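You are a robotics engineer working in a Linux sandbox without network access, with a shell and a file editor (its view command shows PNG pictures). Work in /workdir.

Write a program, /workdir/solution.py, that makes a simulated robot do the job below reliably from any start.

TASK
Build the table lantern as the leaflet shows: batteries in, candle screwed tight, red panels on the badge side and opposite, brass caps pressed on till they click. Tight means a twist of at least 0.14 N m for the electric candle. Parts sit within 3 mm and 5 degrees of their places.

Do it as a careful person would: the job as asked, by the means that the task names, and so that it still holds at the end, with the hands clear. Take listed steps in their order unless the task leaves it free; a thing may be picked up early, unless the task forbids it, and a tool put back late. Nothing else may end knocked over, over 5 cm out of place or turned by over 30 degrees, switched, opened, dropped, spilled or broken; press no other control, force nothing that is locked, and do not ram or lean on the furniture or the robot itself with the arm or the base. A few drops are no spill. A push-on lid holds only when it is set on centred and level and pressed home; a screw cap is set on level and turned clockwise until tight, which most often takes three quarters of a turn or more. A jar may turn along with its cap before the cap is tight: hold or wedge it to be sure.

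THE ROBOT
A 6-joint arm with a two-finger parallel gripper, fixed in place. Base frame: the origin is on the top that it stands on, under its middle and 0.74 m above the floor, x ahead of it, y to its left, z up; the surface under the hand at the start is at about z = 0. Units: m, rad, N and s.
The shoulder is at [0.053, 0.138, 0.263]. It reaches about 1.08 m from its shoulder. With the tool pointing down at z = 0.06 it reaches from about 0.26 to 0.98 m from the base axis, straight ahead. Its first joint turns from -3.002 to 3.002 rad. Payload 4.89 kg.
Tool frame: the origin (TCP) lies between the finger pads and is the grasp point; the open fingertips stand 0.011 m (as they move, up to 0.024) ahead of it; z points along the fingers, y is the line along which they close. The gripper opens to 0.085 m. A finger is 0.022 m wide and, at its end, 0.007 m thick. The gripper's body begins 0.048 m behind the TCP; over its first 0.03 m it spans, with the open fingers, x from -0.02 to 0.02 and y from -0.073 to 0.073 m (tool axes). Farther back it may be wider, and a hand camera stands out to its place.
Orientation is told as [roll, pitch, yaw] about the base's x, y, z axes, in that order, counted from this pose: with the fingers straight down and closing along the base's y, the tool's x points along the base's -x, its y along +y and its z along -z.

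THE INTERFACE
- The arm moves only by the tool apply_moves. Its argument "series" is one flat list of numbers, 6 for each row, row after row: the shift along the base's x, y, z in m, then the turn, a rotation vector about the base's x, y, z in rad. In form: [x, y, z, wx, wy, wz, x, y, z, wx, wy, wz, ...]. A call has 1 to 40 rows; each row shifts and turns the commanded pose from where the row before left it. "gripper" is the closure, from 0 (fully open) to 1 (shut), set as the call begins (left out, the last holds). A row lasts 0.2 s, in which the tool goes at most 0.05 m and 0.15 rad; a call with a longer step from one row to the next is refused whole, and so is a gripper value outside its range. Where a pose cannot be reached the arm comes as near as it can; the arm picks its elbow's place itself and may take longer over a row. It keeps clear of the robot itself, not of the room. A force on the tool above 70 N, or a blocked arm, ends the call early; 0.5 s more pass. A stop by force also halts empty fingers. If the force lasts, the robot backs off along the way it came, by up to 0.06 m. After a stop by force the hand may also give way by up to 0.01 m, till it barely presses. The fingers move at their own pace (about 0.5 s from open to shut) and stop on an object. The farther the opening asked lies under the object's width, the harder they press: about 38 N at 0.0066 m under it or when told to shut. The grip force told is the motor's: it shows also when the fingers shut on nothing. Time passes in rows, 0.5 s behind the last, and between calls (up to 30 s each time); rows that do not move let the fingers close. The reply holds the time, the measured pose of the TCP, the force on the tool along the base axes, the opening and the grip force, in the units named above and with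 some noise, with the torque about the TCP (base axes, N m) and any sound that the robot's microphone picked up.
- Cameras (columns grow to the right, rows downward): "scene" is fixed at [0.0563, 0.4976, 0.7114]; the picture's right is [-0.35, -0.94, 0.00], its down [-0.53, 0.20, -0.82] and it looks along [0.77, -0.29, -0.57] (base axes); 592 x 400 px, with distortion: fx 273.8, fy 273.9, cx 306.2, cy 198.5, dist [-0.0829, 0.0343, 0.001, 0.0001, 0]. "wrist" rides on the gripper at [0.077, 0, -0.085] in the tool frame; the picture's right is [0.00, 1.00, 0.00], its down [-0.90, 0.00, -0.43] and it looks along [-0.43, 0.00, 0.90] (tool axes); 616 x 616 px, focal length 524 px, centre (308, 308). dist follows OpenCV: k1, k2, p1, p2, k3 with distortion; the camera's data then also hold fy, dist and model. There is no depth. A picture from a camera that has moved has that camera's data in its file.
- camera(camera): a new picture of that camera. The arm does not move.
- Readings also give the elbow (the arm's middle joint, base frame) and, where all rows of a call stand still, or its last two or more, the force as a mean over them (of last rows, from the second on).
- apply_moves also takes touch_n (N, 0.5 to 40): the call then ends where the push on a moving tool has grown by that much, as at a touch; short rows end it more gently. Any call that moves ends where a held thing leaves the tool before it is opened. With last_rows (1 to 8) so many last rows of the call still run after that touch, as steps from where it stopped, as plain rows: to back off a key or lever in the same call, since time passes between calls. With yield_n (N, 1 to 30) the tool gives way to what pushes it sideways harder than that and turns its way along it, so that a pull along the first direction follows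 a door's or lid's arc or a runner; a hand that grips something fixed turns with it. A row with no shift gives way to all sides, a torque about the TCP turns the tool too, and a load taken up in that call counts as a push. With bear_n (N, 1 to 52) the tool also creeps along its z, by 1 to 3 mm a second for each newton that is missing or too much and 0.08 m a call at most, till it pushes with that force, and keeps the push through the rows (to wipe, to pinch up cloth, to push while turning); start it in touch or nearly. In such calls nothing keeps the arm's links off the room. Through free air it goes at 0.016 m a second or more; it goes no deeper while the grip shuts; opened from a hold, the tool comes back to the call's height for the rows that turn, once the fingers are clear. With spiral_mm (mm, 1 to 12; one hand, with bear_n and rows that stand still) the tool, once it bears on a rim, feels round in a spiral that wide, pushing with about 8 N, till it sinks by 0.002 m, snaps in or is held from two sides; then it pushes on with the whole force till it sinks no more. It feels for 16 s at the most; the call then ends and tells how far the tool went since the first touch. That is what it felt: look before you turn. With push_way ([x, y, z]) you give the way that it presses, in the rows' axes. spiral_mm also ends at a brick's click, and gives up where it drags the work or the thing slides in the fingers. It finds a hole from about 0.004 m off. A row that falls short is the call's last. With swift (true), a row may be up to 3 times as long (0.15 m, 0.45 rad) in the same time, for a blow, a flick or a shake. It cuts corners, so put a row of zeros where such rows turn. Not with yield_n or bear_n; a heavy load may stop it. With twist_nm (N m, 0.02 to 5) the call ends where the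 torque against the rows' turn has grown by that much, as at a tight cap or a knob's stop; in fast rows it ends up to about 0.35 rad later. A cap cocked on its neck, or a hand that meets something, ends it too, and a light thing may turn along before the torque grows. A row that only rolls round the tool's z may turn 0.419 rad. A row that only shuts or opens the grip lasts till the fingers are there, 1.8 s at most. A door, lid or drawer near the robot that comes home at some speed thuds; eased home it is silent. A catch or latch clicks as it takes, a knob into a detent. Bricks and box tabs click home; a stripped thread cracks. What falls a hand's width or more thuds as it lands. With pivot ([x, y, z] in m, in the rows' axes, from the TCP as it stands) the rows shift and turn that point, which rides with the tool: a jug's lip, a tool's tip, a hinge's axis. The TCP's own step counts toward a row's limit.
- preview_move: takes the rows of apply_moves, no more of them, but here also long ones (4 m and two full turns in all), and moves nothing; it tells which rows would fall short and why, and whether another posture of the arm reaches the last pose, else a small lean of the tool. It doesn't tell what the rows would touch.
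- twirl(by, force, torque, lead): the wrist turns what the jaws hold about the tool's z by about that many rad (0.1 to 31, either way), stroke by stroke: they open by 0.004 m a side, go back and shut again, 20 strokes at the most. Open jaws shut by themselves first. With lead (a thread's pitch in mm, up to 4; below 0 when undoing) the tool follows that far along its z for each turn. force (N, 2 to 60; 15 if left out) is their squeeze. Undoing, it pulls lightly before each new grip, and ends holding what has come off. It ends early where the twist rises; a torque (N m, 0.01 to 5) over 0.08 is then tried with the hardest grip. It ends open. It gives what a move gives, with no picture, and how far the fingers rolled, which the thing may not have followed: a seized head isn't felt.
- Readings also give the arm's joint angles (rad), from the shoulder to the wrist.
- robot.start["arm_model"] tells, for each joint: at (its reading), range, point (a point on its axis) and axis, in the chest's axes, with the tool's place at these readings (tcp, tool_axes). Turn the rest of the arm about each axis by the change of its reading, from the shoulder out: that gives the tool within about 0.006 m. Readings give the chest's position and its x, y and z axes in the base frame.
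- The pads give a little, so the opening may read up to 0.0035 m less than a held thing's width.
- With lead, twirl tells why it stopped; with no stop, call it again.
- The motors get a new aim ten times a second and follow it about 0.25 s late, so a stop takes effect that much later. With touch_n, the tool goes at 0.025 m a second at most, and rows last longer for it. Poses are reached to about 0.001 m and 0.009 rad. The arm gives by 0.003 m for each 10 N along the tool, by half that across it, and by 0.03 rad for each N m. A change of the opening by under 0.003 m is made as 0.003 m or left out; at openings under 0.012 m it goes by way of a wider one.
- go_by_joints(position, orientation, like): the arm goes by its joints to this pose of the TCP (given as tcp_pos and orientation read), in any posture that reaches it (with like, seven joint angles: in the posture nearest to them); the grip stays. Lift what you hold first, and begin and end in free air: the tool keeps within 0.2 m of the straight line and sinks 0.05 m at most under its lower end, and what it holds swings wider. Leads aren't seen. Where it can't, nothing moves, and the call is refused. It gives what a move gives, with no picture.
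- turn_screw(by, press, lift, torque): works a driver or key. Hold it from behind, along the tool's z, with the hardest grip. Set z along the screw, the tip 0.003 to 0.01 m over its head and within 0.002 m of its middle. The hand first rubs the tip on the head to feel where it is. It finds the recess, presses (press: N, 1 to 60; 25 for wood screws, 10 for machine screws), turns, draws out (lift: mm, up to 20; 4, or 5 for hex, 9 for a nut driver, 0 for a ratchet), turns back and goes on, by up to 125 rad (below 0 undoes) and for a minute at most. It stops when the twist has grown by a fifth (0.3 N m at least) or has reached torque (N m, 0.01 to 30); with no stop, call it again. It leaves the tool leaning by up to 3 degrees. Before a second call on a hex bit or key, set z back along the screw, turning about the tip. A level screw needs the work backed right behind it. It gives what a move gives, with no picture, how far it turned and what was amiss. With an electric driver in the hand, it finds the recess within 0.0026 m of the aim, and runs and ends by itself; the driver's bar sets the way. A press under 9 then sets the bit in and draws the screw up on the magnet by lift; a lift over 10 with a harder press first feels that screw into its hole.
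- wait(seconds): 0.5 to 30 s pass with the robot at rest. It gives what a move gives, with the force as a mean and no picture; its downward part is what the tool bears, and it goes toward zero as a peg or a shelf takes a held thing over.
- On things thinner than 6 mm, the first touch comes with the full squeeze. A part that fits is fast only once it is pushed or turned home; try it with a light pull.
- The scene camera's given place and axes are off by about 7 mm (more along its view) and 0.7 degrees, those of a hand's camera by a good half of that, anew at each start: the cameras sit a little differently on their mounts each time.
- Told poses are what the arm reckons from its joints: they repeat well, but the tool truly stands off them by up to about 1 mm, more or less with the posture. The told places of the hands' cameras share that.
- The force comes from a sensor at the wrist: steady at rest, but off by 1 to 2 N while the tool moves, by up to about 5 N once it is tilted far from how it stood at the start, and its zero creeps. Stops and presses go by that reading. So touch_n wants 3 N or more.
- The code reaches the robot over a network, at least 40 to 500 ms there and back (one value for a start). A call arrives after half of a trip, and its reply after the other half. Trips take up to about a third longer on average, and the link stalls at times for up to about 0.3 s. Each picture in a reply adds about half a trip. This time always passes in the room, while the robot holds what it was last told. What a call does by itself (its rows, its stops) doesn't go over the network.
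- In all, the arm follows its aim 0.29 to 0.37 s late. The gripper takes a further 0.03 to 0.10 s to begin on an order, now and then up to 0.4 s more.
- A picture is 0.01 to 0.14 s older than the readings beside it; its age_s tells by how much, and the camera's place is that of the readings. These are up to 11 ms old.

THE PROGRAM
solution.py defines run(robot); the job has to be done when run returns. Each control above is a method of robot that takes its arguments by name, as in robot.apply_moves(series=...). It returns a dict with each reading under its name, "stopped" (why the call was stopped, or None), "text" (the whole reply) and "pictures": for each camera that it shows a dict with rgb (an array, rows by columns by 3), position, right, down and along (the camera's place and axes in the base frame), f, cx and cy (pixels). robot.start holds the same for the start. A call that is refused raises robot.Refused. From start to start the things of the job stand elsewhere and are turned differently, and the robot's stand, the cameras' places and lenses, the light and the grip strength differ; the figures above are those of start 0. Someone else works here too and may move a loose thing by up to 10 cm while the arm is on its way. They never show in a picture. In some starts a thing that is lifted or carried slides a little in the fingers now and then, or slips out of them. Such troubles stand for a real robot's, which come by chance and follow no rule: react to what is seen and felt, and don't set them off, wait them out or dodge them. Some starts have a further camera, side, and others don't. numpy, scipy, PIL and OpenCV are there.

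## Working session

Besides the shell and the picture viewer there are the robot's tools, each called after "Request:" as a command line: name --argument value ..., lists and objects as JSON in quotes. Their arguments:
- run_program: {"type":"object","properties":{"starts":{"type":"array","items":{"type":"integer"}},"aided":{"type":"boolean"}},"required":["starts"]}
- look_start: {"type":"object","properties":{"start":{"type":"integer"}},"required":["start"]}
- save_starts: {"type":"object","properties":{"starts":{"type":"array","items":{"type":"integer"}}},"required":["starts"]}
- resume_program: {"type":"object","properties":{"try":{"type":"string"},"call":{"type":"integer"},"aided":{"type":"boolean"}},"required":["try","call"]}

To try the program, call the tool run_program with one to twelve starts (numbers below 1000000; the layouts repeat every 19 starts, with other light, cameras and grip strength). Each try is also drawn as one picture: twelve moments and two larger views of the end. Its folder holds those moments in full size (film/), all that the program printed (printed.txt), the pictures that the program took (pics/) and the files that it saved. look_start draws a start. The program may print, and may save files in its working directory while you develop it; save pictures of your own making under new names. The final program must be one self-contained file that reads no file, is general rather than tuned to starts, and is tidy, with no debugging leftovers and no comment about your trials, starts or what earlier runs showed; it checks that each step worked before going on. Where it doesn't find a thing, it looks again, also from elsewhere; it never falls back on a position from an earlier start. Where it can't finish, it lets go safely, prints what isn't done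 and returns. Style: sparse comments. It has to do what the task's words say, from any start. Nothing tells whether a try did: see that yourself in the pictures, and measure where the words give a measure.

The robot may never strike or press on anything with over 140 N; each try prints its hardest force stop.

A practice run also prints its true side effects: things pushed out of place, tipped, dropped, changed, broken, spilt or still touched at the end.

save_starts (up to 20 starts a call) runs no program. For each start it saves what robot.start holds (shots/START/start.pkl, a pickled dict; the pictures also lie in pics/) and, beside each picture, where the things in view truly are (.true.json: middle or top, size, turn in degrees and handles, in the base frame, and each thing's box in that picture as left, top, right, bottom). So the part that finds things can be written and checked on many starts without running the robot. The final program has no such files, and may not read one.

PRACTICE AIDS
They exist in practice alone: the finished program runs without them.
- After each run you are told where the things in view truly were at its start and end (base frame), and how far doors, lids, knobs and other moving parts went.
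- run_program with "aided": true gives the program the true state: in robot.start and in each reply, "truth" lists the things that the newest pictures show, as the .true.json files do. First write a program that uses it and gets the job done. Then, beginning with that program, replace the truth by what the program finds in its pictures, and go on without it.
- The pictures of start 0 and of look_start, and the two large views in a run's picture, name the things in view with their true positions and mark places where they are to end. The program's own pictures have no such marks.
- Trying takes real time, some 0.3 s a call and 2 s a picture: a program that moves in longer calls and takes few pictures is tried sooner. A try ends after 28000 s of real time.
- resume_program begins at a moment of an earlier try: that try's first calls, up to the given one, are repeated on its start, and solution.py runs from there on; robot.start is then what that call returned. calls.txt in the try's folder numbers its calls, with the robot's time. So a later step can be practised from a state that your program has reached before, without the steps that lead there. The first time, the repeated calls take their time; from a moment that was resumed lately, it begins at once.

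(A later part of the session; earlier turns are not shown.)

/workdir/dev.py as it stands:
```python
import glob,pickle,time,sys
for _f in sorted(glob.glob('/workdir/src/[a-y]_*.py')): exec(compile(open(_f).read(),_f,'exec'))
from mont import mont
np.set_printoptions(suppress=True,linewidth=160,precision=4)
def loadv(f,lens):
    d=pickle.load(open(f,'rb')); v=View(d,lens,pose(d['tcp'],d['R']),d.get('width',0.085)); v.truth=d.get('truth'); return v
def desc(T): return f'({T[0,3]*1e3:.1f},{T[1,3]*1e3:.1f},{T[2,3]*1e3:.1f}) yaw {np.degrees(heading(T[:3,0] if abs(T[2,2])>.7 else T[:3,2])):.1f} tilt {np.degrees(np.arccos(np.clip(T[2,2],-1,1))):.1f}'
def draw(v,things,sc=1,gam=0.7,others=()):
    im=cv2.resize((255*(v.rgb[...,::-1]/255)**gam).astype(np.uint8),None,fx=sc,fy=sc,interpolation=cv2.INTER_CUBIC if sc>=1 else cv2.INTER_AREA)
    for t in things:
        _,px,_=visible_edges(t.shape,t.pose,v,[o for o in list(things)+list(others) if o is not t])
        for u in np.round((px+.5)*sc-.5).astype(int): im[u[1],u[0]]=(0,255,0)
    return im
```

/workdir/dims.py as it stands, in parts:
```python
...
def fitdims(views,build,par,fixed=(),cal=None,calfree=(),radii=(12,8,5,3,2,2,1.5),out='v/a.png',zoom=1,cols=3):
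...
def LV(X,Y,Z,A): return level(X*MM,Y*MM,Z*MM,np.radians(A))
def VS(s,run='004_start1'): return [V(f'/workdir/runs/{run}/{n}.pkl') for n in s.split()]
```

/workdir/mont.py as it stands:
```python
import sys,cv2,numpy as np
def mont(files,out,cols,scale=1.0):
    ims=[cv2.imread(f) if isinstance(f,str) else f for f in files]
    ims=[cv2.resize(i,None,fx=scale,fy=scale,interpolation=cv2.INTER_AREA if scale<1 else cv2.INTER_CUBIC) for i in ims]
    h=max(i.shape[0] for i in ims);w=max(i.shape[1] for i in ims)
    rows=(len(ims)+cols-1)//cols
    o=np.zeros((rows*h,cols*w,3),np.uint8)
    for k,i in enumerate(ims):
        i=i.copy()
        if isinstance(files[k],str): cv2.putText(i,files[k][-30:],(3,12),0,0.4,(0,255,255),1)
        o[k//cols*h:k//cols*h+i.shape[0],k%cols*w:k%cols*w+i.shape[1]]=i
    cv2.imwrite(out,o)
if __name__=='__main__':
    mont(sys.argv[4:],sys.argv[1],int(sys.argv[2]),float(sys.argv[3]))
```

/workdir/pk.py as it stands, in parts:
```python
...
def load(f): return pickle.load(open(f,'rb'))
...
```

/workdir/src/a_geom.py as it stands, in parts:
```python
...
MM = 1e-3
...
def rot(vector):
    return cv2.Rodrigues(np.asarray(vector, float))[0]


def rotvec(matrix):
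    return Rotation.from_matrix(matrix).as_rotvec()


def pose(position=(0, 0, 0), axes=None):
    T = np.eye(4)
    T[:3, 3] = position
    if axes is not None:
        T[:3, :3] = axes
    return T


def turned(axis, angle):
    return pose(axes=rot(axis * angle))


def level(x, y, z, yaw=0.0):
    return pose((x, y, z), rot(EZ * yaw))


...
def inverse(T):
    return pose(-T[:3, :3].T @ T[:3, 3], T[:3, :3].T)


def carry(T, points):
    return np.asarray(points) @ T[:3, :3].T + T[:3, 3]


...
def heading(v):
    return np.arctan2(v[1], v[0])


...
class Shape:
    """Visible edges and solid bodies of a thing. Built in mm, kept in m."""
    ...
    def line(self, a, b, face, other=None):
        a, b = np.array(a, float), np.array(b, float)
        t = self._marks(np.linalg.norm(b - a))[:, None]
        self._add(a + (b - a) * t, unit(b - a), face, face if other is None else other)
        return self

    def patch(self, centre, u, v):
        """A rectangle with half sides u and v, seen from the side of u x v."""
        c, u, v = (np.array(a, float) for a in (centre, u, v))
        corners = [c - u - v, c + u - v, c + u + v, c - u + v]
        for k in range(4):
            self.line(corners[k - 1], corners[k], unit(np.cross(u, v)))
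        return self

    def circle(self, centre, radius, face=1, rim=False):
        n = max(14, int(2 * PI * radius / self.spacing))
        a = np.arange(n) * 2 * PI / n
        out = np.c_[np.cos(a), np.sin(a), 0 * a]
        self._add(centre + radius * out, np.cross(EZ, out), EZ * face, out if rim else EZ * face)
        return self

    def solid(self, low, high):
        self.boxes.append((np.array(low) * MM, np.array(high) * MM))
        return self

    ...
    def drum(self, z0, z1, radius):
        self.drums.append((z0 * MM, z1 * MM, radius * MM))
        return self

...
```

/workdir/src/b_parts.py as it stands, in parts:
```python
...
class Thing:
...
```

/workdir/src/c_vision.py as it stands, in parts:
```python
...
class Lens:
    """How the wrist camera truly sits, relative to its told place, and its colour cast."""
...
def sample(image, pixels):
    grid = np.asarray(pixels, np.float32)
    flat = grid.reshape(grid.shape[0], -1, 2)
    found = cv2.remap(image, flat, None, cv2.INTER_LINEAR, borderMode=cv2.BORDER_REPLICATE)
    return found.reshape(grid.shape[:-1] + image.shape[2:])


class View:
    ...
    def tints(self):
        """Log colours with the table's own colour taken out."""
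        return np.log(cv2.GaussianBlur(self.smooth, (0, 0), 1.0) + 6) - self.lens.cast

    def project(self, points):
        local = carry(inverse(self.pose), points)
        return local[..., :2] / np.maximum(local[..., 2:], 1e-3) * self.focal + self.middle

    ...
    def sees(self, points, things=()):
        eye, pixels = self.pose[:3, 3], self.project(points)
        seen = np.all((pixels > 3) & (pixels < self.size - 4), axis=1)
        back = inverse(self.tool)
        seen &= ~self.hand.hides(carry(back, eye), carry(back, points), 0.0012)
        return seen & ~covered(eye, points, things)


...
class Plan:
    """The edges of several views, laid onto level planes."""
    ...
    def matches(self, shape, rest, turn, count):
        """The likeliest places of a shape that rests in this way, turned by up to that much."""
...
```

Request:
run_program --starts '[19,22,26,32,35,28]' --aided true

```text
start 19: the program ran to its end; ended at 66 s after 52 calls; force stops 0; side effects: none; picture: runs/006_start19/film.png
truly, at the start (base frame, m): lantern base middle [0.537, 0.071, 0.028], turned 45.0 degrees; lantern battery middle [0.58, -0.055, 0.025], turned 46.0 degrees; lantern battery middle [0.49, 0.206, 0.025], turned -169.0 degrees; grooved post middle [0.596, 0.256, 0.102], turned 45.0 degrees; grooved post middle [0.635, 0.295, 0.102], turned 135.0 degrees; grooved post middle [0.674, 0.334, 0.102], turned 45.0 degrees; grooved post middle [0.712, 0.373, 0.102], turned -45.0 degrees; red paper panel middle [0.258, -0.138, 0.06], turned 135.0 degrees; lattice strip middle [0.377, -0.253, 0.023], turned 135.0 degrees; blue paper panel middle [0.297, -0.099, 0.06], turned 135.0 degrees; lattice strip middle [0.415, -0.214, 0.023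], turned 135.0 degrees; red paper panel middle [0.336, -0.06, 0.06], turned 135.0 degrees; lattice strip middle [0.454, -0.175, 0.023], turned 135.0 degrees; blue paper panel middle [0.378, -0.018, 0.06], turned 135.0 degrees; lattice strip middle [0.493, -0.136, 0.023], turned 135.0 degrees; lantern top frame middle [0.852, 0.232, 0.025], turned -147.0 degrees
truly, at the end (base frame, m): lantern base middle [0.537, 0.071, 0.028], turned 45.0 degrees; lantern battery middle [0.58, -0.055, 0.025], turned 46.0 degrees; lantern battery middle [0.49, 0.206, 0.025], turned -169.0 degrees; grooved post middle [0.596, 0.256, 0.102], turned 45.0 degrees; grooved post middle [0.635, 0.295, 0.102], turned 135.0 degrees; grooved post middle [0.674, 0.334, 0.102], turned 45.0 degrees; grooved post middle [0.712, 0.373, 0.102], turned -45.0 degrees; red paper panel middle [0.258, -0.138, 0.06], turned 135.0 degrees; lattice strip middle [0.377, -0.253, 0.023], turned 135.0 degrees; blue paper panel middle [0.297, -0.099, 0.06], turned 135.0 degrees; lattice strip middle [0.415, -0.214, 0.023], turned 135.0 degrees; red paper panel middle [0.336, -0.06, 0.06], turned 135.0 degrees; lattice strip middle [0.454, -0.175, 0.023], turned 135.0 degrees; blue paper panel middle [0.378, -0.018, 0.06], turned 135.0 degrees; lattice strip middle [0.493, -0.136, 0.023], turned 135.0 degrees; lantern top frame middle [0.852, 0.232, 0.025], turned -147.0 degrees

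start 22: the program ran to its end; ended at 76 s after 52 calls; force stops 0; side effects: none; picture: runs/006_start22/film.png
truly, at the start (base frame, m): lantern base middle [0.66, -0.329, 0.048], turned 171.0 degrees; lantern battery middle [0.545, -0.209, 0.045], turned 152.0 degrees; lantern battery middle [0.847, -0.224, 0.045], turned -47.0 degrees; grooved post middle [0.59, -0.148, 0.122], turned 90.0 degrees; grooved post middle [0.59, -0.092, 0.122], turned 180.0 degrees; grooved post middle [0.59, -0.038, 0.122], turned 90.0 degrees; grooved post middle [0.59, 0.017, 0.122], turned 0.0 degrees; red paper panel middle [0.63, -0.665, 0.08], turned -180.0 degrees; lattice strip middle [0.795, -0.663, 0.043], turned -180.0 degrees; blue paper panel middle [0.63, -0.61, 0.08], turned -180.0 degrees; lattice strip middle [0.795, -0.608, 0.043], turned -180.0 degrees; red paper panel middle [0.63, -0.555, 0.08], turned -180.0 degrees; lattice strip middle [0.795, -0.553, 0.043], turned -180.0 degrees; blue paper panel middle [0.63, -0.495, 0.08], turned -180.0 degrees; lattice strip middle [0.795, -0.498, 0.043], turned -180.0 degrees; lantern top frame middle [0.764, -0.026, 0.045], turned 97.0 degrees
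truly, at the end (base frame, m): lantern base middle [0.66, -0.329, 0.048], turned 171.0 degrees; lantern battery middle [0.545, -0.209, 0.045], turned 152.0 degrees; lantern battery middle [0.847, -0.224, 0.045], turned -47.0 degrees; grooved post middle [0.59, -0.148, 0.122], turned 90.0 degrees; grooved post middle [0.59, -0.092, 0.122], turned 180.0 degrees; grooved post middle [0.59, -0.038, 0.122], turned 90.0 degrees; grooved post middle [0.59, 0.017, 0.122], turned 0.0 degrees; red paper panel middle [0.63, -0.665, 0.08], turned -180.0 degrees; lattice strip middle [0.795, -0.663, 0.043], turned -180.0 degrees; blue paper panel middle [0.63, -0.61, 0.08], turned -180.0 degrees; lattice strip middle [0.795, -0.608, 0.043], turned -180.0 degrees; red paper panel middle [0.63, -0.555, 0.08], turned -180.0 degrees; lattice strip middle [0.795, -0.553, 0.043], turned -180.0 degrees; blue paper panel middle [0.63, -0.495, 0.08], turned -180.0 degrees; lattice strip middle [0.795, -0.498, 0.043], turned -180.0 degrees; lantern top frame middle [0.764, -0.026, 0.045], turned 97.0 degrees

start 26: the program ran to its end; ended at 64 s after 52 calls; force stops 0; side effects: none; picture: runs/006_start26/film.png
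truly, at the start (base frame, m): lantern base middle [0.764, -0.286, 0.048], turned 29.0 degrees; lantern battery middle [0.754, -0.09, 0.045], turned 65.0 degrees; lantern battery middle [0.494, -0.119, 0.045], turned -62.0 degrees; grooved post middle [0.59, -0.148, 0.122], turned 90.0 degrees; grooved post middle [0.59, -0.092, 0.122], turned 180.0 degrees; grooved post middle [0.59, -0.038, 0.122], turned 90.0 degrees; grooved post middle [0.59, 0.017, 0.122], turned 0.0 degrees; red paper panel middle [0.63, -0.665, 0.08], turned 180.0 degrees; lattice strip middle [0.795, -0.662, 0.043], turned 180.0 degrees; blue paper panel middle [0.63, -0.61, 0.08], turned -180.0 degrees; lattice strip middle [0.795, -0.607, 0.043], turned 180.0 degrees; red paper panel middle [0.63, -0.555, 0.08], turned 180.0 degrees; lattice strip middle [0.795, -0.552, 0.043], turned 180.0 degrees; blue paper panel middle [0.63, -0.495, 0.08], turned -180.0 degrees; lattice strip middle [0.795, -0.497, 0.043], turned 180.0 degrees; lantern top frame middle [0.774, 0.05, 0.045], turned 78.0 degrees
truly, at the end (base frame, m): lantern base middle [0.764, -0.286, 0.048], turned 29.0 degrees; lantern battery middle [0.754, -0.09, 0.045], turned 65.0 degrees; lantern battery middle [0.494, -0.119, 0.045], turned -62.0 degrees; grooved post middle [0.59, -0.148, 0.122], turned 90.0 degrees; grooved post middle [0.59, -0.092, 0.122], turned 180.0 degrees; grooved post middle [0.59, -0.038, 0.122], turned 90.0 degrees; grooved post middle [0.59, 0.017, 0.122], turned 0.0 degrees; red paper panel middle [0.63, -0.665, 0.08], turned 180.0 degrees; lattice strip middle [0.795, -0.662, 0.043], turned 180.0 degrees; blue paper panel middle [0.63, -0.61, 0.08], turned -180.0 degrees; lattice strip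 middle [0.795, -0.607, 0.043], turned 180.0 degrees; red paper panel middle [0.63, -0.555, 0.08], turned 180.0 degrees; lattice strip middle [0.795, -0.552, 0.043], turned 180.0 degrees; blue paper panel middle [0.63, -0.495, 0.08], turned -180.0 degrees; lattice strip middle [0.795, -0.497, 0.043], turned 180.0 degrees; lantern top frame middle [0.774, 0.05, 0.045], turned 78.0 degrees

start 32: the program ran to its end; ended at 75 s after 52 calls; force stops 0; side effects: none; picture: runs/006_start32/film.png
truly, at the start (base frame, m): lantern base middle [0.606, -0.343, 0.048], turned -36.0 degrees; lantern battery middle [0.75, -0.351, 0.045], turned -146.0 degrees; lantern battery middle [0.746, -0.162, 0.045], turned 178.0 degrees; grooved post middle [0.54, -0.148, 0.122], turned 90.0 degrees; grooved post middle [0.54, -0.092, 0.122], turned 180.0 degrees; grooved post middle [0.54, -0.038, 0.122], turned 90.0 degrees; grooved post middle [0.54, 0.017, 0.122], turned 0.0 degrees; red paper panel middle [0.58, -0.665, 0.08], turned 180.0 degrees; lattice strip middle [0.745, -0.662, 0.043], turned 180.0 degrees; blue paper panel middle [0.58, -0.61, 0.08], turned -180.0 degrees; lattice strip middle [0.745, -0.607, 0.043], turned 180.0 degrees; red paper panel middle [0.58, -0.555, 0.08], turned 180.0 degrees; lattice strip middle [0.745, -0.552, 0.043], turned 180.0 degrees; blue paper panel middle [0.58, -0.495, 0.08], turned -180.0 degrees; lattice strip middle [0.745, -0.497, 0.043], turned 180.0 degrees; lantern top frame middle [0.694, 0.042, 0.045], turned 92.0 degrees
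truly, at the end (base frame, m): lantern base middle [0.606, -0.343, 0.048], turned -36.0 degrees; lantern battery middle [0.75, -0.351, 0.045], turned -146.0 degrees; lantern battery middle [0.746, -0.162, 0.045], turned 178.0 degrees; grooved post middle [0.54, -0.148, 0.122], turned 90.0 degrees; grooved post middle [0.54, -0.092, 0.122], turned 180.0 degrees; grooved post middle [0.54, -0.038, 0.122], turned 90.0 degrees; grooved post middle [0.54, 0.017, 0.122], turned 0.0 degrees; red paper panel middle [0.58, -0.665, 0.08], turned 180.0 degrees; lattice strip middle [0.745, -0.662, 0.043], turned 180.0 degrees; blue paper panel middle [0.58, -0.61, 0.08], turned -180.0 degrees; lattice strip middle [0.745, -0.607, 0.043], turned 180.0 degrees; red paper panel middle [0.58, -0.555, 0.08], turned 180.0 degrees; lattice strip middle [0.745, -0.552, 0.043], turned 180.0 degrees; blue paper panel middle [0.58, -0.495, 0.08], turned -180.0 degrees; lattice strip middle [0.745, -0.497, 0.043], turned 180.0 degrees; lantern top frame middle [0.694, 0.042, 0.045], turned 92.0 degrees

start 35: the program ran to its end; ended at 56 s after 52 calls; force stops 0; side effects: none; picture: runs/006_start35/film.png
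truly, at the start (base frame, m): lantern base middle [0.716, -0.311, 0.048], turned 26.0 degrees; lantern battery middle [0.654, 0.116, 0.045], turned -105.0 degrees; lantern battery middle [0.795, -0.061, 0.045], turned -115.0 degrees; grooved post middle [0.59, -0.148, 0.122], turned 90.0 degrees; grooved post middle [0.59, -0.092, 0.122], turned 180.0 degrees; grooved post middle [0.59, -0.038, 0.122], turned 90.0 degrees; grooved post middle [0.59, 0.017, 0.122], turned 0.0 degrees; red paper panel middle [0.63, -0.665, 0.08], turned 180.0 degrees; lattice strip middle [0.795, -0.663, 0.043], turned 180.0 degrees; blue paper panel middle [0.63, -0.61, 0.08], turned -180.0 degrees; lattice strip middle [0.795, -0.608, 0.043], turned 180.0 degrees; red paper panel middle [0.63, -0.555, 0.08], turned 180.0 degrees; lattice strip middle [0.795, -0.553, 0.043], turned 180.0 degrees; blue paper panel middle [0.63, -0.495, 0.08], turned -180.0 degrees; lattice strip middle [0.795, -0.498, 0.043], turned 180.0 degrees; lantern top frame middle [0.797, 0.093, 0.045], turned -118.0 degrees
truly, at the end (base frame, m): lantern base middle [0.716, -0.311, 0.048], turned 26.0 degrees; grooved post middle [0.59, -0.148, 0.122], turned 90.0 degrees; grooved post middle [0.59, -0.092, 0.122], turned 180.0 degrees; grooved post middle [0.59, -0.038, 0.122], turned 90.0 degrees; grooved post middle [0.59, 0.017, 0.122], turned 0.0 degrees; red paper panel middle [0.63, -0.665, 0.08], turned 180.0 degrees; lattice strip middle [0.795, -0.663, 0.043], turned 180.0 degrees; blue paper panel middle [0.63, -0.61, 0.08], turned -180.0 degrees; lattice strip middle [0.795, -0.608, 0.043], turned 180.0 degrees; red paper panel middle [0.63, -0.555, 0.08], turned 180.0 degrees; lattice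 strip middle [0.795, -0.553, 0.043], turned 180.0 degrees; blue paper panel middle [0.63, -0.495, 0.08], turned -180.0 degrees; lattice strip middle [0.795, -0.498, 0.043], turned 180.0 degrees; electric candle middle [0.53, 0.115, 0.044], turned -167.0 degrees; corner cap middle [0.854, -0.286, 0.029], turned -102.0 degrees; corner cap middle [0.711, -0.113, 0.029], turned -34.0 degrees

start 28: the program ran to its end; ended at 67 s after 52 calls; force stops 0; side effects: none; picture: runs/006_start28/film.png
truly, at the start (base frame, m): lantern base middle [0.664, -0.369, 0.048], turned -115.0 degrees; lantern battery middle [0.821, -0.441, 0.045], turned -14.0 degrees; lantern battery middle [0.8, 0.044, 0.045], turned -24.0 degrees; grooved post middle [0.54, -0.148, 0.122], turned 90.0 degrees; grooved post middle [0.54, -0.092, 0.122], turned 180.0 degrees; grooved post middle [0.54, -0.038, 0.122], turned 90.0 degrees; grooved post middle [0.54, 0.017, 0.122], turned 0.0 degrees; red paper panel middle [0.58, -0.665, 0.08], turned 180.0 degrees; lattice strip middle [0.745, -0.663, 0.043], turned 180.0 degrees; blue paper panel middle [0.58, -0.61, 0.08], turned -180.0 degrees; lattice strip middle [0.745, -0.608, 0.043], turned 180.0 degrees; red paper panel middle [0.58, -0.555, 0.08], turned 180.0 degrees; lattice strip middle [0.745, -0.553, 0.043], turned 180.0 degrees; blue paper panel middle [0.58, -0.495, 0.08], turned -180.0 degrees; lattice strip middle [0.745, -0.498, 0.043], turned 180.0 degrees; lantern top frame middle [0.673, 0.035, 0.045], turned 81.0 degrees
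truly, at the end (base frame, m): lantern base middle [0.664, -0.369, 0.048], turned -115.0 degrees; lantern battery middle [0.821, -0.441, 0.045], turned -14.0 degrees; lantern battery middle [0.8, 0.044, 0.045], turned -24.0 degrees; grooved post middle [0.54, -0.148, 0.122], turned 90.0 degrees; grooved post middle [0.54, -0.092, 0.122], turned 180.0 degrees; grooved post middle [0.54, -0.038, 0.122], turned 90.0 degrees; grooved post middle [0.54, 0.017, 0.122], turned 0.0 degrees; red paper panel middle [0.58, -0.665, 0.08], turned 180.0 degrees; lattice strip middle [0.745, -0.663, 0.043], turned 180.0 degrees; blue paper panel middle [0.58, -0.61, 0.08], turned -180.0 degrees; lattice strip middle [0.745, -0.608, 0.043], turned 180.0 degrees; red paper panel middle [0.58, -0.555, 0.08], turned 180.0 degrees; lattice strip middle [0.745, -0.553, 0.043], turned 180.0 degrees; blue paper panel middle [0.58, -0.495, 0.08], turned -180.0 degrees; lattice strip middle [0.745, -0.498, 0.043], turned 180.0 degrees; lantern top frame middle [0.673, 0.035, 0.045], turned 81.0 degrees
```

```bash
cd /workdir; cat > t2.py <<'E'
from dev import *
import os
ims=[]
for d in sorted(glob.glob('runs/00[56]_start*')):
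    lens=Lens(); vs=[loadv(f'{d}/s{k}.pkl',lens) for k in range(10)]
    bs=[loadv(f,lens) for f in sorted(glob.glob(d+'/b?.pkl'))]
    P=Plan(vs,(0.05,-0.85),(1.05,0.75))
    c=[]
    for z in (-0.02,0,0.02,0.04):
        for T in P.matches(SHAPES['base'],level(0,0,z),PI/2,2):
            c+=[fit(SHAPES['base'],T@turned(EZ,a),vs,(.01,.01,.01,0,0,.1),reach=0.008) for a in (0,PI/2)]
    c.sort(key=lambda f:-f.score)
    f=fit(SHAPES['base'],c[0].pose,vs+bs,(.01,.01,.01,0,0,.1),reach=0.012,lens=lens)
    f=fit(SHAPES['base'],f.pose,vs+bs,(.01,.01,.01,0,0,.1),reach=0.003,lens=lens)
    a=np.linspace(0,2*PI,60); ring=np.concatenate([carry(f.pose,np.c_[r*np.cos(a),r*np.sin(a),0*a]) for r in (0.12,0.14)])
    s=np.concatenate([sample(v.tints(),v.project(ring))[v.sees(ring,[Thing('base',f.pose)])] for v in vs+bs])
    w=s[:,0]-s[:,2]; lens.cast=np.median(s[w<np.percentile(w,60)],axis=0)
    print(d[-7:],[ (t['centre'],t['yaw']) for t in bs[0].truth if t['name']=='lantern base'],desc(f.pose),round(f.score,2),(lens.error[:3,3]*1e3).round(1),(rotvec(lens.error[:3,:3])*1e3).round(1),np.exp(lens.cast).round())
    pickle.dump((lens.error,lens.cast,f.pose),open(d+'_cal.pkl' if 0 else 'v/'+os.path.basename(d)+'.cal','wb'))
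    if d[-2:] in ('17','22','32','t0'):
        v=vs[{'17':3,'t0':2}.get(d[-2:],7)]; t=v.tints()
        g=lambda x:cv2.applyColorMap(np.clip(x*255,0,255).astype(np.uint8),cv2.COLORMAP_JET)
        ims+=[v.rgb[...,::-1],g((t[...,1]-t[...,2])/1.5),g((t[...,1]-t[...,0])/1.6+.5),g(t[...,1]/2+.5)]
mont(ims,'v/a.png',4,0.6)
E
python3 t2.py
```

```text
_start0 [([0.537, 0.071, 0.028], 45.0)] (537.6,70.7,0.7) yaw 44.9 tilt 0.0 0.8 [-1.  -0.9 -3.2] [-1.1  2.5  0.4] [86. 87. 84.]
start12 [([0.721, -0.385, 0.048], 85.0)] (720.4,-384.6,20.1) yaw 85.1 tilt 0.0 0.89 [0.7 0.1 1.9] [-0.3 15.1 -4. ] [117. 118. 115.]
start17 [([0.56, -0.365, 0.048], -99.0)] (559.8,-365.2,20.8) yaw 81.0 tilt 0.0 0.87 [-5.7 -2.1 -0.6] [ 1.1  4.2 -2. ] [136. 122. 111.]
_start4 [([0.826, -0.351, 0.048], -171.0)] (825.5,-351.5,21.0) yaw 9.0 tilt 0.0 0.87 [2.5 5.1 6. ] [1.2 4.  1.3] [124. 130. 131.]
start19 [([0.537, 0.071, 0.028], 45.0)] (537.7,70.9,-0.0) yaw 44.9 tilt 0.0 0.89 [-4.9 -0.6 -2.5] [ 4.7 -4.6  2. ] [102. 100.  95.]
start22 [([0.66, -0.329, 0.048], 171.0)] (659.9,-329.3,21.2) yaw 171.0 tilt 0.0 0.87 [ 0.7  3.1 -1.9] [-0.4  2.5  0. ] [ 96. 102. 100.]
start26 [([0.764, -0.286, 0.048], 29.0)] (764.8,-285.8,17.5) yaw 29.3 tilt 0.0 0.87 [-0.7 -2.2  5.3] [-4.5 -4.1 -0.9] [107. 112. 111.]
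start28 [([0.664, -0.369, 0.048], -115.0)] (665.2,-369.1,19.8) yaw 64.9 tilt 0.0 0.87 [-6.4 -2.1  2.4] [-4.5  7.8  4.1] [105. 104. 102.]
start32 [([0.606, -0.343, 0.048], -36.0)] (605.8,-342.6,20.4) yaw 143.6 tilt 0.0 0.89 [-2.2 -0.3 -4.6] [-9.2  2.8 -1.4] [93. 95. 92.]
start35 [([0.716, -0.311, 0.048], 26.0)] (716.1,-310.3,19.2) yaw 25.7 tilt 0.0 0.89 [ 0.6 -1.4 -2.9] [ 1.6 -2.9  3.5] [89. 94. 99.]
```

View /workdir/v/a.png

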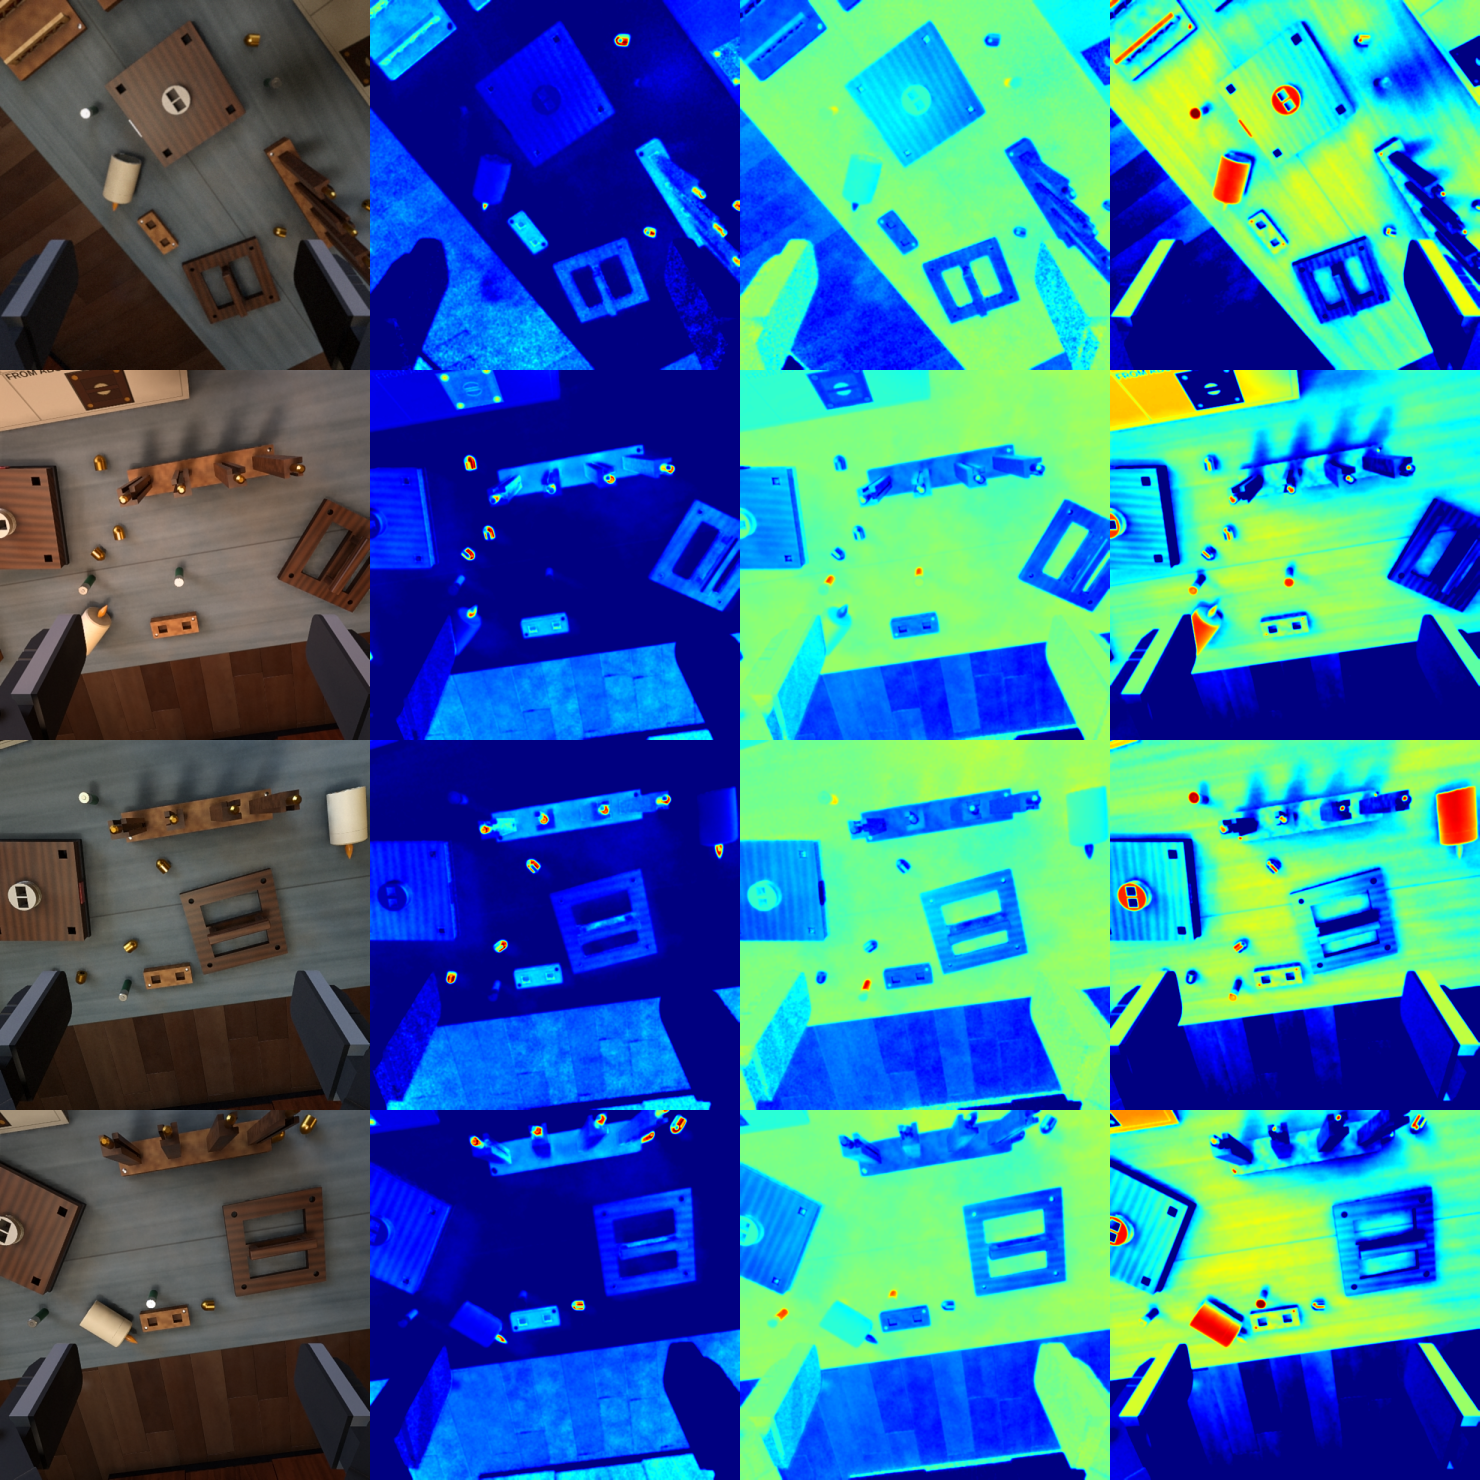

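```bash
cd /workdir; cat > d5.py <<'E'
from dims import *
import glob,os
def base(X,Y,Z,A,T0=0,T1=0,half=75,top=35,hs=58,hw=6.03,sr=19.65,st=55,so=8.33,sw=7.27,sv=7.27):
    return [(S,LV(X,Y,Z,0)@pose((0,0,.035))@pose(axes=rot([T0*MM,T1*MM,0]))@LV(0,0,-35,A))]
s=Shape(3);top=35;half=75;hs=58;hw=6.03;so=8.33;st=55;sw=sv=7.27;sr=19.65
s.patch((0,0,top),(half,0,0),(0,half,0)).solid((-half,-half,0),(half,half,top))
for a in(-1,1):
    for b in(-1,1): s.patch((a*hs,b*hs,top),(hw,0,0),(0,hw,0))
    s.patch((a*so,0,st),(sw,0,0),(0,sv,0))
S=s.circle((0,0,st),sr).drum(top,st,sr)
for d in sorted(glob.glob('runs/006_start*')):
    E,_,T=pickle.load(open('v/'+os.path.basename(d)+'.cal','rb'))
    c=np.r_[E[:3,3]*1e3,rotvec(E[:3,:3])*1e3,0,0]
    p=dict(X=T[0,3]*1e3,Y=T[1,3]*1e3,Z=T[2,3]*1e3,A=np.degrees(heading(T[:3,0])))
    vs=VS('b0 b1 b2 b3 s0 s1 s2 s3 s4 s5 s6 s7 s8 s9',d[5:]); print(d)
    fitdims(vs,base,p,cal=c,calfree=range(6),radii=(3,2))
    fitdims(vs,base,dict(p,T0=0,T1=0),cal=c,calfree=range(6),radii=(3,2))
    fitdims(vs,base,dict(p,T0=0,T1=0),cal=c,calfree=range(7),radii=(3,2))
    fitdims(vs[:4],base,dict(p,T0=0,T1=0),fixed=['Z','A'],cal=c,calfree=range(7),radii=(3,2))
E
python3 d5.py | sed 's/([0-9.]*)//g; s/\] \[.*//' | tr -s ' '
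```

```text
runs/006_start19
n 2840 of 2840 med 0.145 X=537.70 Y=70.88 Z=0.07 A=44.94 cal [-4.88 -0.56 -2.62 4.58 -4.63 1.82 0. 0. 
n 2839 of 2839 med 0.145 X=537.70 Y=70.88 Z=0.03 A=44.94 T0=0.92 T1=-0.39 cal [-4.87 -0.59 -2.59 4.54 -4.68 1.84 0. 0. 
n 2839 of 2839 med 0.145 X=537.70 Y=70.88 Z=0.15 A=44.94 T0=0.85 T1=-0.36 cal [-4.9 -0.48 -2.93 4.7 -4.56 1.8 0.37 0. 
n 1380 of 1380 med 0.1 X=537.68 Y=70.86 T0=1.69 T1=-0.55 cal [-5.26 -0.68 -0.2 4.48 -3.33 2.55 -4.45 0. 
runs/006_start22
n 2401 of 2405 med 0.134 X=660.03 Y=-329.28 Z=21.49 A=171.02 cal [ 0.78 3. -2.06 -0.98 2.35 0.2 0. 0. 
n 2401 of 2405 med 0.134 X=660.02 Y=-329.28 Z=21.43 A=171.02 T0=-0.28 T1=-0.62 cal [ 0.77 2.98 -2. -0.96 2.36 0.23 0. 0. 
n 2401 of 2405 med 0.136 X=660.02 Y=-329.28 Z=21.48 A=171.02 T0=-0.30 T1=-0.57 cal [ 0.76 3.01 -2.12 -0.93 2.38 0.22 0.11 0. 
n 1379 of 1380 med 0.151 X=660.02 Y=-329.28 T0=-0.35 T1=0.60 cal [ 0.88 2.74 0.18 -1.33 1.99 -0.23 -3.82 0. 
runs/006_start26
n 2126 of 2127 med 0.215 X=764.84 Y=-285.73 Z=15.73 A=29.28 cal [-0.69 -3.16 6.86 -5.38 -4.03 -0.84 0. 0. 
n 2126 of 2127 med 0.174 X=764.83 Y=-285.74 Z=16.60 A=29.27 T0=-4.82 T1=-0.70 cal [-0.53 -2.71 6.12 -5.02 -4.53 -1.15 0. 0. 
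n 2126 of 2127 med 0.177 X=764.84 Y=-285.74 Z=18.08 A=29.26 T0=-5.05 T1=-1.07 cal [-0.59 -1.9 5.16 -4.38 -4.32 -1.01 -0.69 0. 
n 1379 of 1380 med 0.147 X=764.84 Y=-285.73 T0=-4.37 T1=0.28 cal [ 0.05 -2.44 7.29 -5.37 -6.67 -1.45 -3.83 0. 
runs/006_start28
n 2326 of 2328 med 0.195 X=665.22 Y=-369.13 Z=20.25 A=64.90 cal [-6.27 -1.99 2.06 -4.57 7.61 4.32 0. 0. 
n 2327 of 2329 med 0.176 X=665.21 Y=-369.12 Z=18.87 A=64.90 T0=-2.48 T1=-2.91 cal [-6.24 -2.72 3.23 -5.18 7.47 4.26 0. 0. 
n 2327 of 2329 med 0.179 X=665.20 Y=-369.12 Z=18.63 A=64.89 T0=-2.34 T1=-3.11 cal [-6.19 -2.82 3.8 -5.17 7.31 4.29 -0.61 0. 
n 1379 of 1380 med 0.147 X=665.21 Y=-369.12 T0=-1.25 T1=-2.78 cal [-5.9 -3.16 1.79 -8.12 6.22 3.72 1.53 0. 
runs/006_start32
n 2514 of 2516 med 0.148 X=605.80 Y=-342.59 Z=21.00 A=143.60 cal [-2.27 0.21 -5.19 -8.49 3.05 -1.44 0. 0. 
n 2514 of 2516 med 0.144 X=605.79 Y=-342.61 Z=21.07 A=143.60 T0=0.19 T1=1.64 cal [-2.26 0.27 -5.28 -8.45 3. -1.51 0. 0. 
n 2515 of 2519 med 0.142 X=605.81 Y=-342.61 Z=20.36 A=143.59 T0=0.42 T1=1.30 cal [-2.2 -0.21 -3.62 -9.03 2.83 -1.37 -1.52 0. 
n 1380 of 1380 med 0.138 X=605.83 Y=-342.60 T0=1.31 T1=1.65 cal [-2.21 -0.46 -3.82 -9.9 2.89 -1.56 -1.09 0. 
runs/006_start35
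n 2304 of 2304 med 0.133 X=716.13 Y=-310.29 Z=19.09 A=25.69 cal [ 0.64 -1.55 -2.76 1.46 -2.91 3.45 0. 0. 
n 2304 of 2304 med 0.13 X=716.13 Y=-310.29 Z=19.23 A=25.70 T0=1.41 T1=0.74 cal [ 0.63 -1.46 -2.89 1.55 -2.91 3.46 0. 0. 
n 2304 of 2304 med 0.128 X=716.13 Y=-310.29 Z=19.13 A=25.70 T0=1.42 T1=0.77 cal [ 0.62 -1.53 -3.04 1.48 -2.89 3.42 0.4 0. 
n 1380 of 1380 med 0.112 X=716.13 Y=-310.30 T0=1.79 T1=0.96 cal [ 0.6 -1.39 -0.4 1.99 -2.83 3.57 -4.72 0. 
```

```bash
cd /workdir; cat > d6.py <<'E'
exec(open('d5.py').read().split('for d in sorted')[0])
def fing(X=0,Y=0,Z=0,T0=0,T1=0,T2=0,a=42.5,b=43.3,c=48.7,d=11,e=8.5,f=-25):
    s=Shape(1)
    for k in(-1,1):
        n=-EZ
        s.line((-11,k*a,-20),(-11,k*a,6),n).line((11,k*b,-22),(11,k*b,5),n).line((11,k*c,-22),(11,k*c,5),n)
        s.line((-7,k*42.5,d),(7,k*42.5,d),n).line((11,k*43.5,e),(11,k*48,e),n).line((11,k*43.5,f),(11,k*48,f),n)
    return [(s,pose(np.array([X,Y,Z])*MM,rot(np.array([T0,T1,T2])*MM)))]
DD=eval(sys.argv[1]) if (sys:=__import__('sys')).argv[1:] else None
for d in sorted(glob.glob('runs/00[56]_start*')):
    E,_,T=pickle.load(open('v/'+os.path.basename(d)+'.cal','rb'))
    c=np.r_[E[:3,3]*1e3,rotvec(E[:3,:3])*1e3,0,0]
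    p=dict(X=T[0,3]*1e3,Y=T[1,3]*1e3,Z=round(T[2,3]*50)*20,A=np.degrees(heading(T[:3,0])))
    vs=VS('b0 b1 b2 b3 s0 s1 s2 s3 s4 s5 s6 s7 s8 s9',d[5:])
    import io,contextlib
    with contextlib.redirect_stdout(io.StringIO()): p,c=fitdims(vs,base,dict(p,T0=0,T1=0),fixed=['Z'],cal=c,calfree=range(6),radii=(6,3,2))
    M=np.mean([inverse(pose(v.d['tcp'],v.d['R']))@v.T for v in vs],0)
    for v in vs: v.T=M
    if DD is None: fitdims(vs[:6],fing,dict(X=0,Y=0,Z=0,a=42.5,b=43.3,c=48.7,d=11,e=8.5,f=-25),fixed=['X','Z'][:0]+['b','d'],cal=c,radii=(10,8,6,5,5,5,3,2),zoom=2,cols=2)
    else: fitdims(vs[:6],fing,dict(X=0,Y=0,Z=0,T0=0,T1=0,T2=0,**DD),fixed=list(DD),cal=c,radii=(10,8,6,5,3,2),zoom=2,cols=2)
E
python3 d6.py | sed 's/([0-9.]*)//g; s/cal.*//' | tr -s ' '
```

```text
n 245 of 246 med 0.126 X=-3.97 Y=2.09 Z=4.24 a=42.51 c=48.70 e=8.49 f=-25.00 
n 390 of 390 med 0.072 X=1.41 Y=-0.25 Z=-0.13 a=41.99 c=48.28 e=6.26 f=-25.00 
n 0 of 0 med nan X=0.00 Y=0.00 Z=0.00 a=42.50 c=48.70 e=8.50 f=-25.00 
numpy/_core/fromnumeric.py:3860: RuntimeWarning: Mean of empty slice.
  return _methods._mean(a, axis=axis, dtype=dtype,
numpy/_core/_methods.py:144: RuntimeWarning: invalid value encountered in scalar divide
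  ret = ret.dtype.type(ret / rcount)
Traceback (most recent call last):
  File "/workdir/d6.py", line 19, in <module>
    if DD is None: fitdims(vs[:6],fing,dict(X=0,Y=0,Z=0,a=42.5,b=43.3,c=48.7,d=11,e=8.5,f=-25),fixed=['X','Z'][:0]+['b','d'],cal=c,radii=(10,8,6,5,5,5,3,2),zoom=2,cols=2)
                   ~~~~~~~^^^^^^^^^^^^^^^^^^^^^^^^^^^^^^^^^^^^^^^^^^^^^^^^^^^^^^^^^^^^^^^^^^^^^^^^^^^^^^^^^^^^^^^^^^^^^^^^^^^^^^^^^^^^^^^^^^^^^^^^^^^^^^^^^^^^^^^^^^^^^^^^
  File "/workdir/dims.py", line 64, in fitdims
    mont(ims,out,cols)
    ~~~~^^^^^^^^^^^^^^
  File "/workdir/mont.py", line 5, in mont
    h=max(i.shape[0] for i in ims);w=max(i.shape[1] for i in ims)
ValueError: max() iterable argument is empty
```

View /workdir/v/a.png

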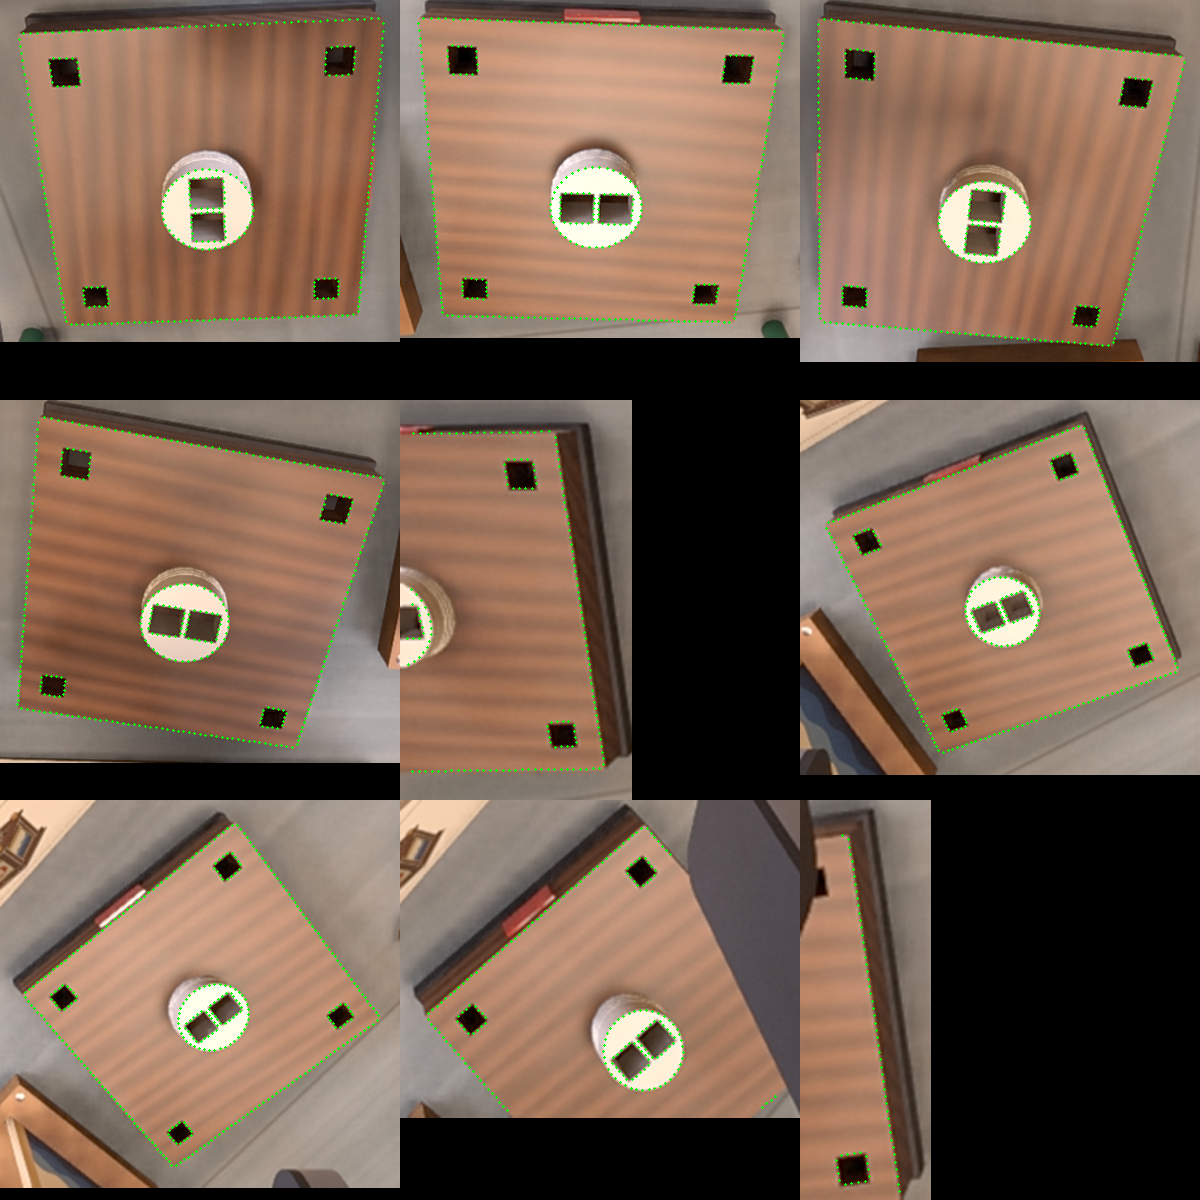

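```bash
cd /workdir; sed -i 's/for v in vs: v.T=M/for v in vs: v.T=M; v.m[:]=0/; s/zoom=2,cols=2/zoom=1.6,cols=2/g' d6.py; python3 d6.py | sed 's/([0-9.]*)//g; s/cal.*//' | tr -s ' '
```

```text
n 1173 of 1224 med 0.128 X=0.89 Y=0.09 Z=-0.14 a=42.13 c=48.41 e=6.53 f=-25.56 
n 1127 of 1152 med 0.076 X=1.41 Y=-0.25 Z=-0.11 a=42.00 c=48.27 e=6.09 f=-25.00 
n 1085 of 1152 med 0.103 X=1.30 Y=-0.45 Z=0.29 a=42.04 c=48.32 e=8.59 f=-25.01 
n 1061 of 1074 med 0.131 X=1.09 Y=0.04 Z=-0.45 a=42.08 c=48.37 e=6.32 f=-25.03 
n 1134 of 1158 med 0.093 X=1.00 Y=0.32 Z=0.01 a=42.03 c=48.30 e=6.14 f=-25.00 
n 1160 of 1206 med 0.068 X=1.33 Y=0.00 Z=0.13 a=42.04 c=48.30 e=6.02 f=-25.01 
n 1148 of 1176 med 0.123 X=0.87 Y=-0.58 Z=0.57 a=42.04 c=48.31 e=6.31 f=-25.55 
n 1096 of 1128 med 0.106 X=0.77 Y=-0.23 Z=-0.09 a=42.04 c=48.32 e=6.65 f=-25.01 
n 1135 of 1224 med 0.075 X=1.40 Y=0.12 Z=0.14 a=42.03 c=48.30 e=8.03 f=-25.02 
n 1172 of 1224 med 0.072 X=1.11 Y=0.10 Z=-0.88 a=42.04 c=48.32 e=6.14 f=-25.13 
```

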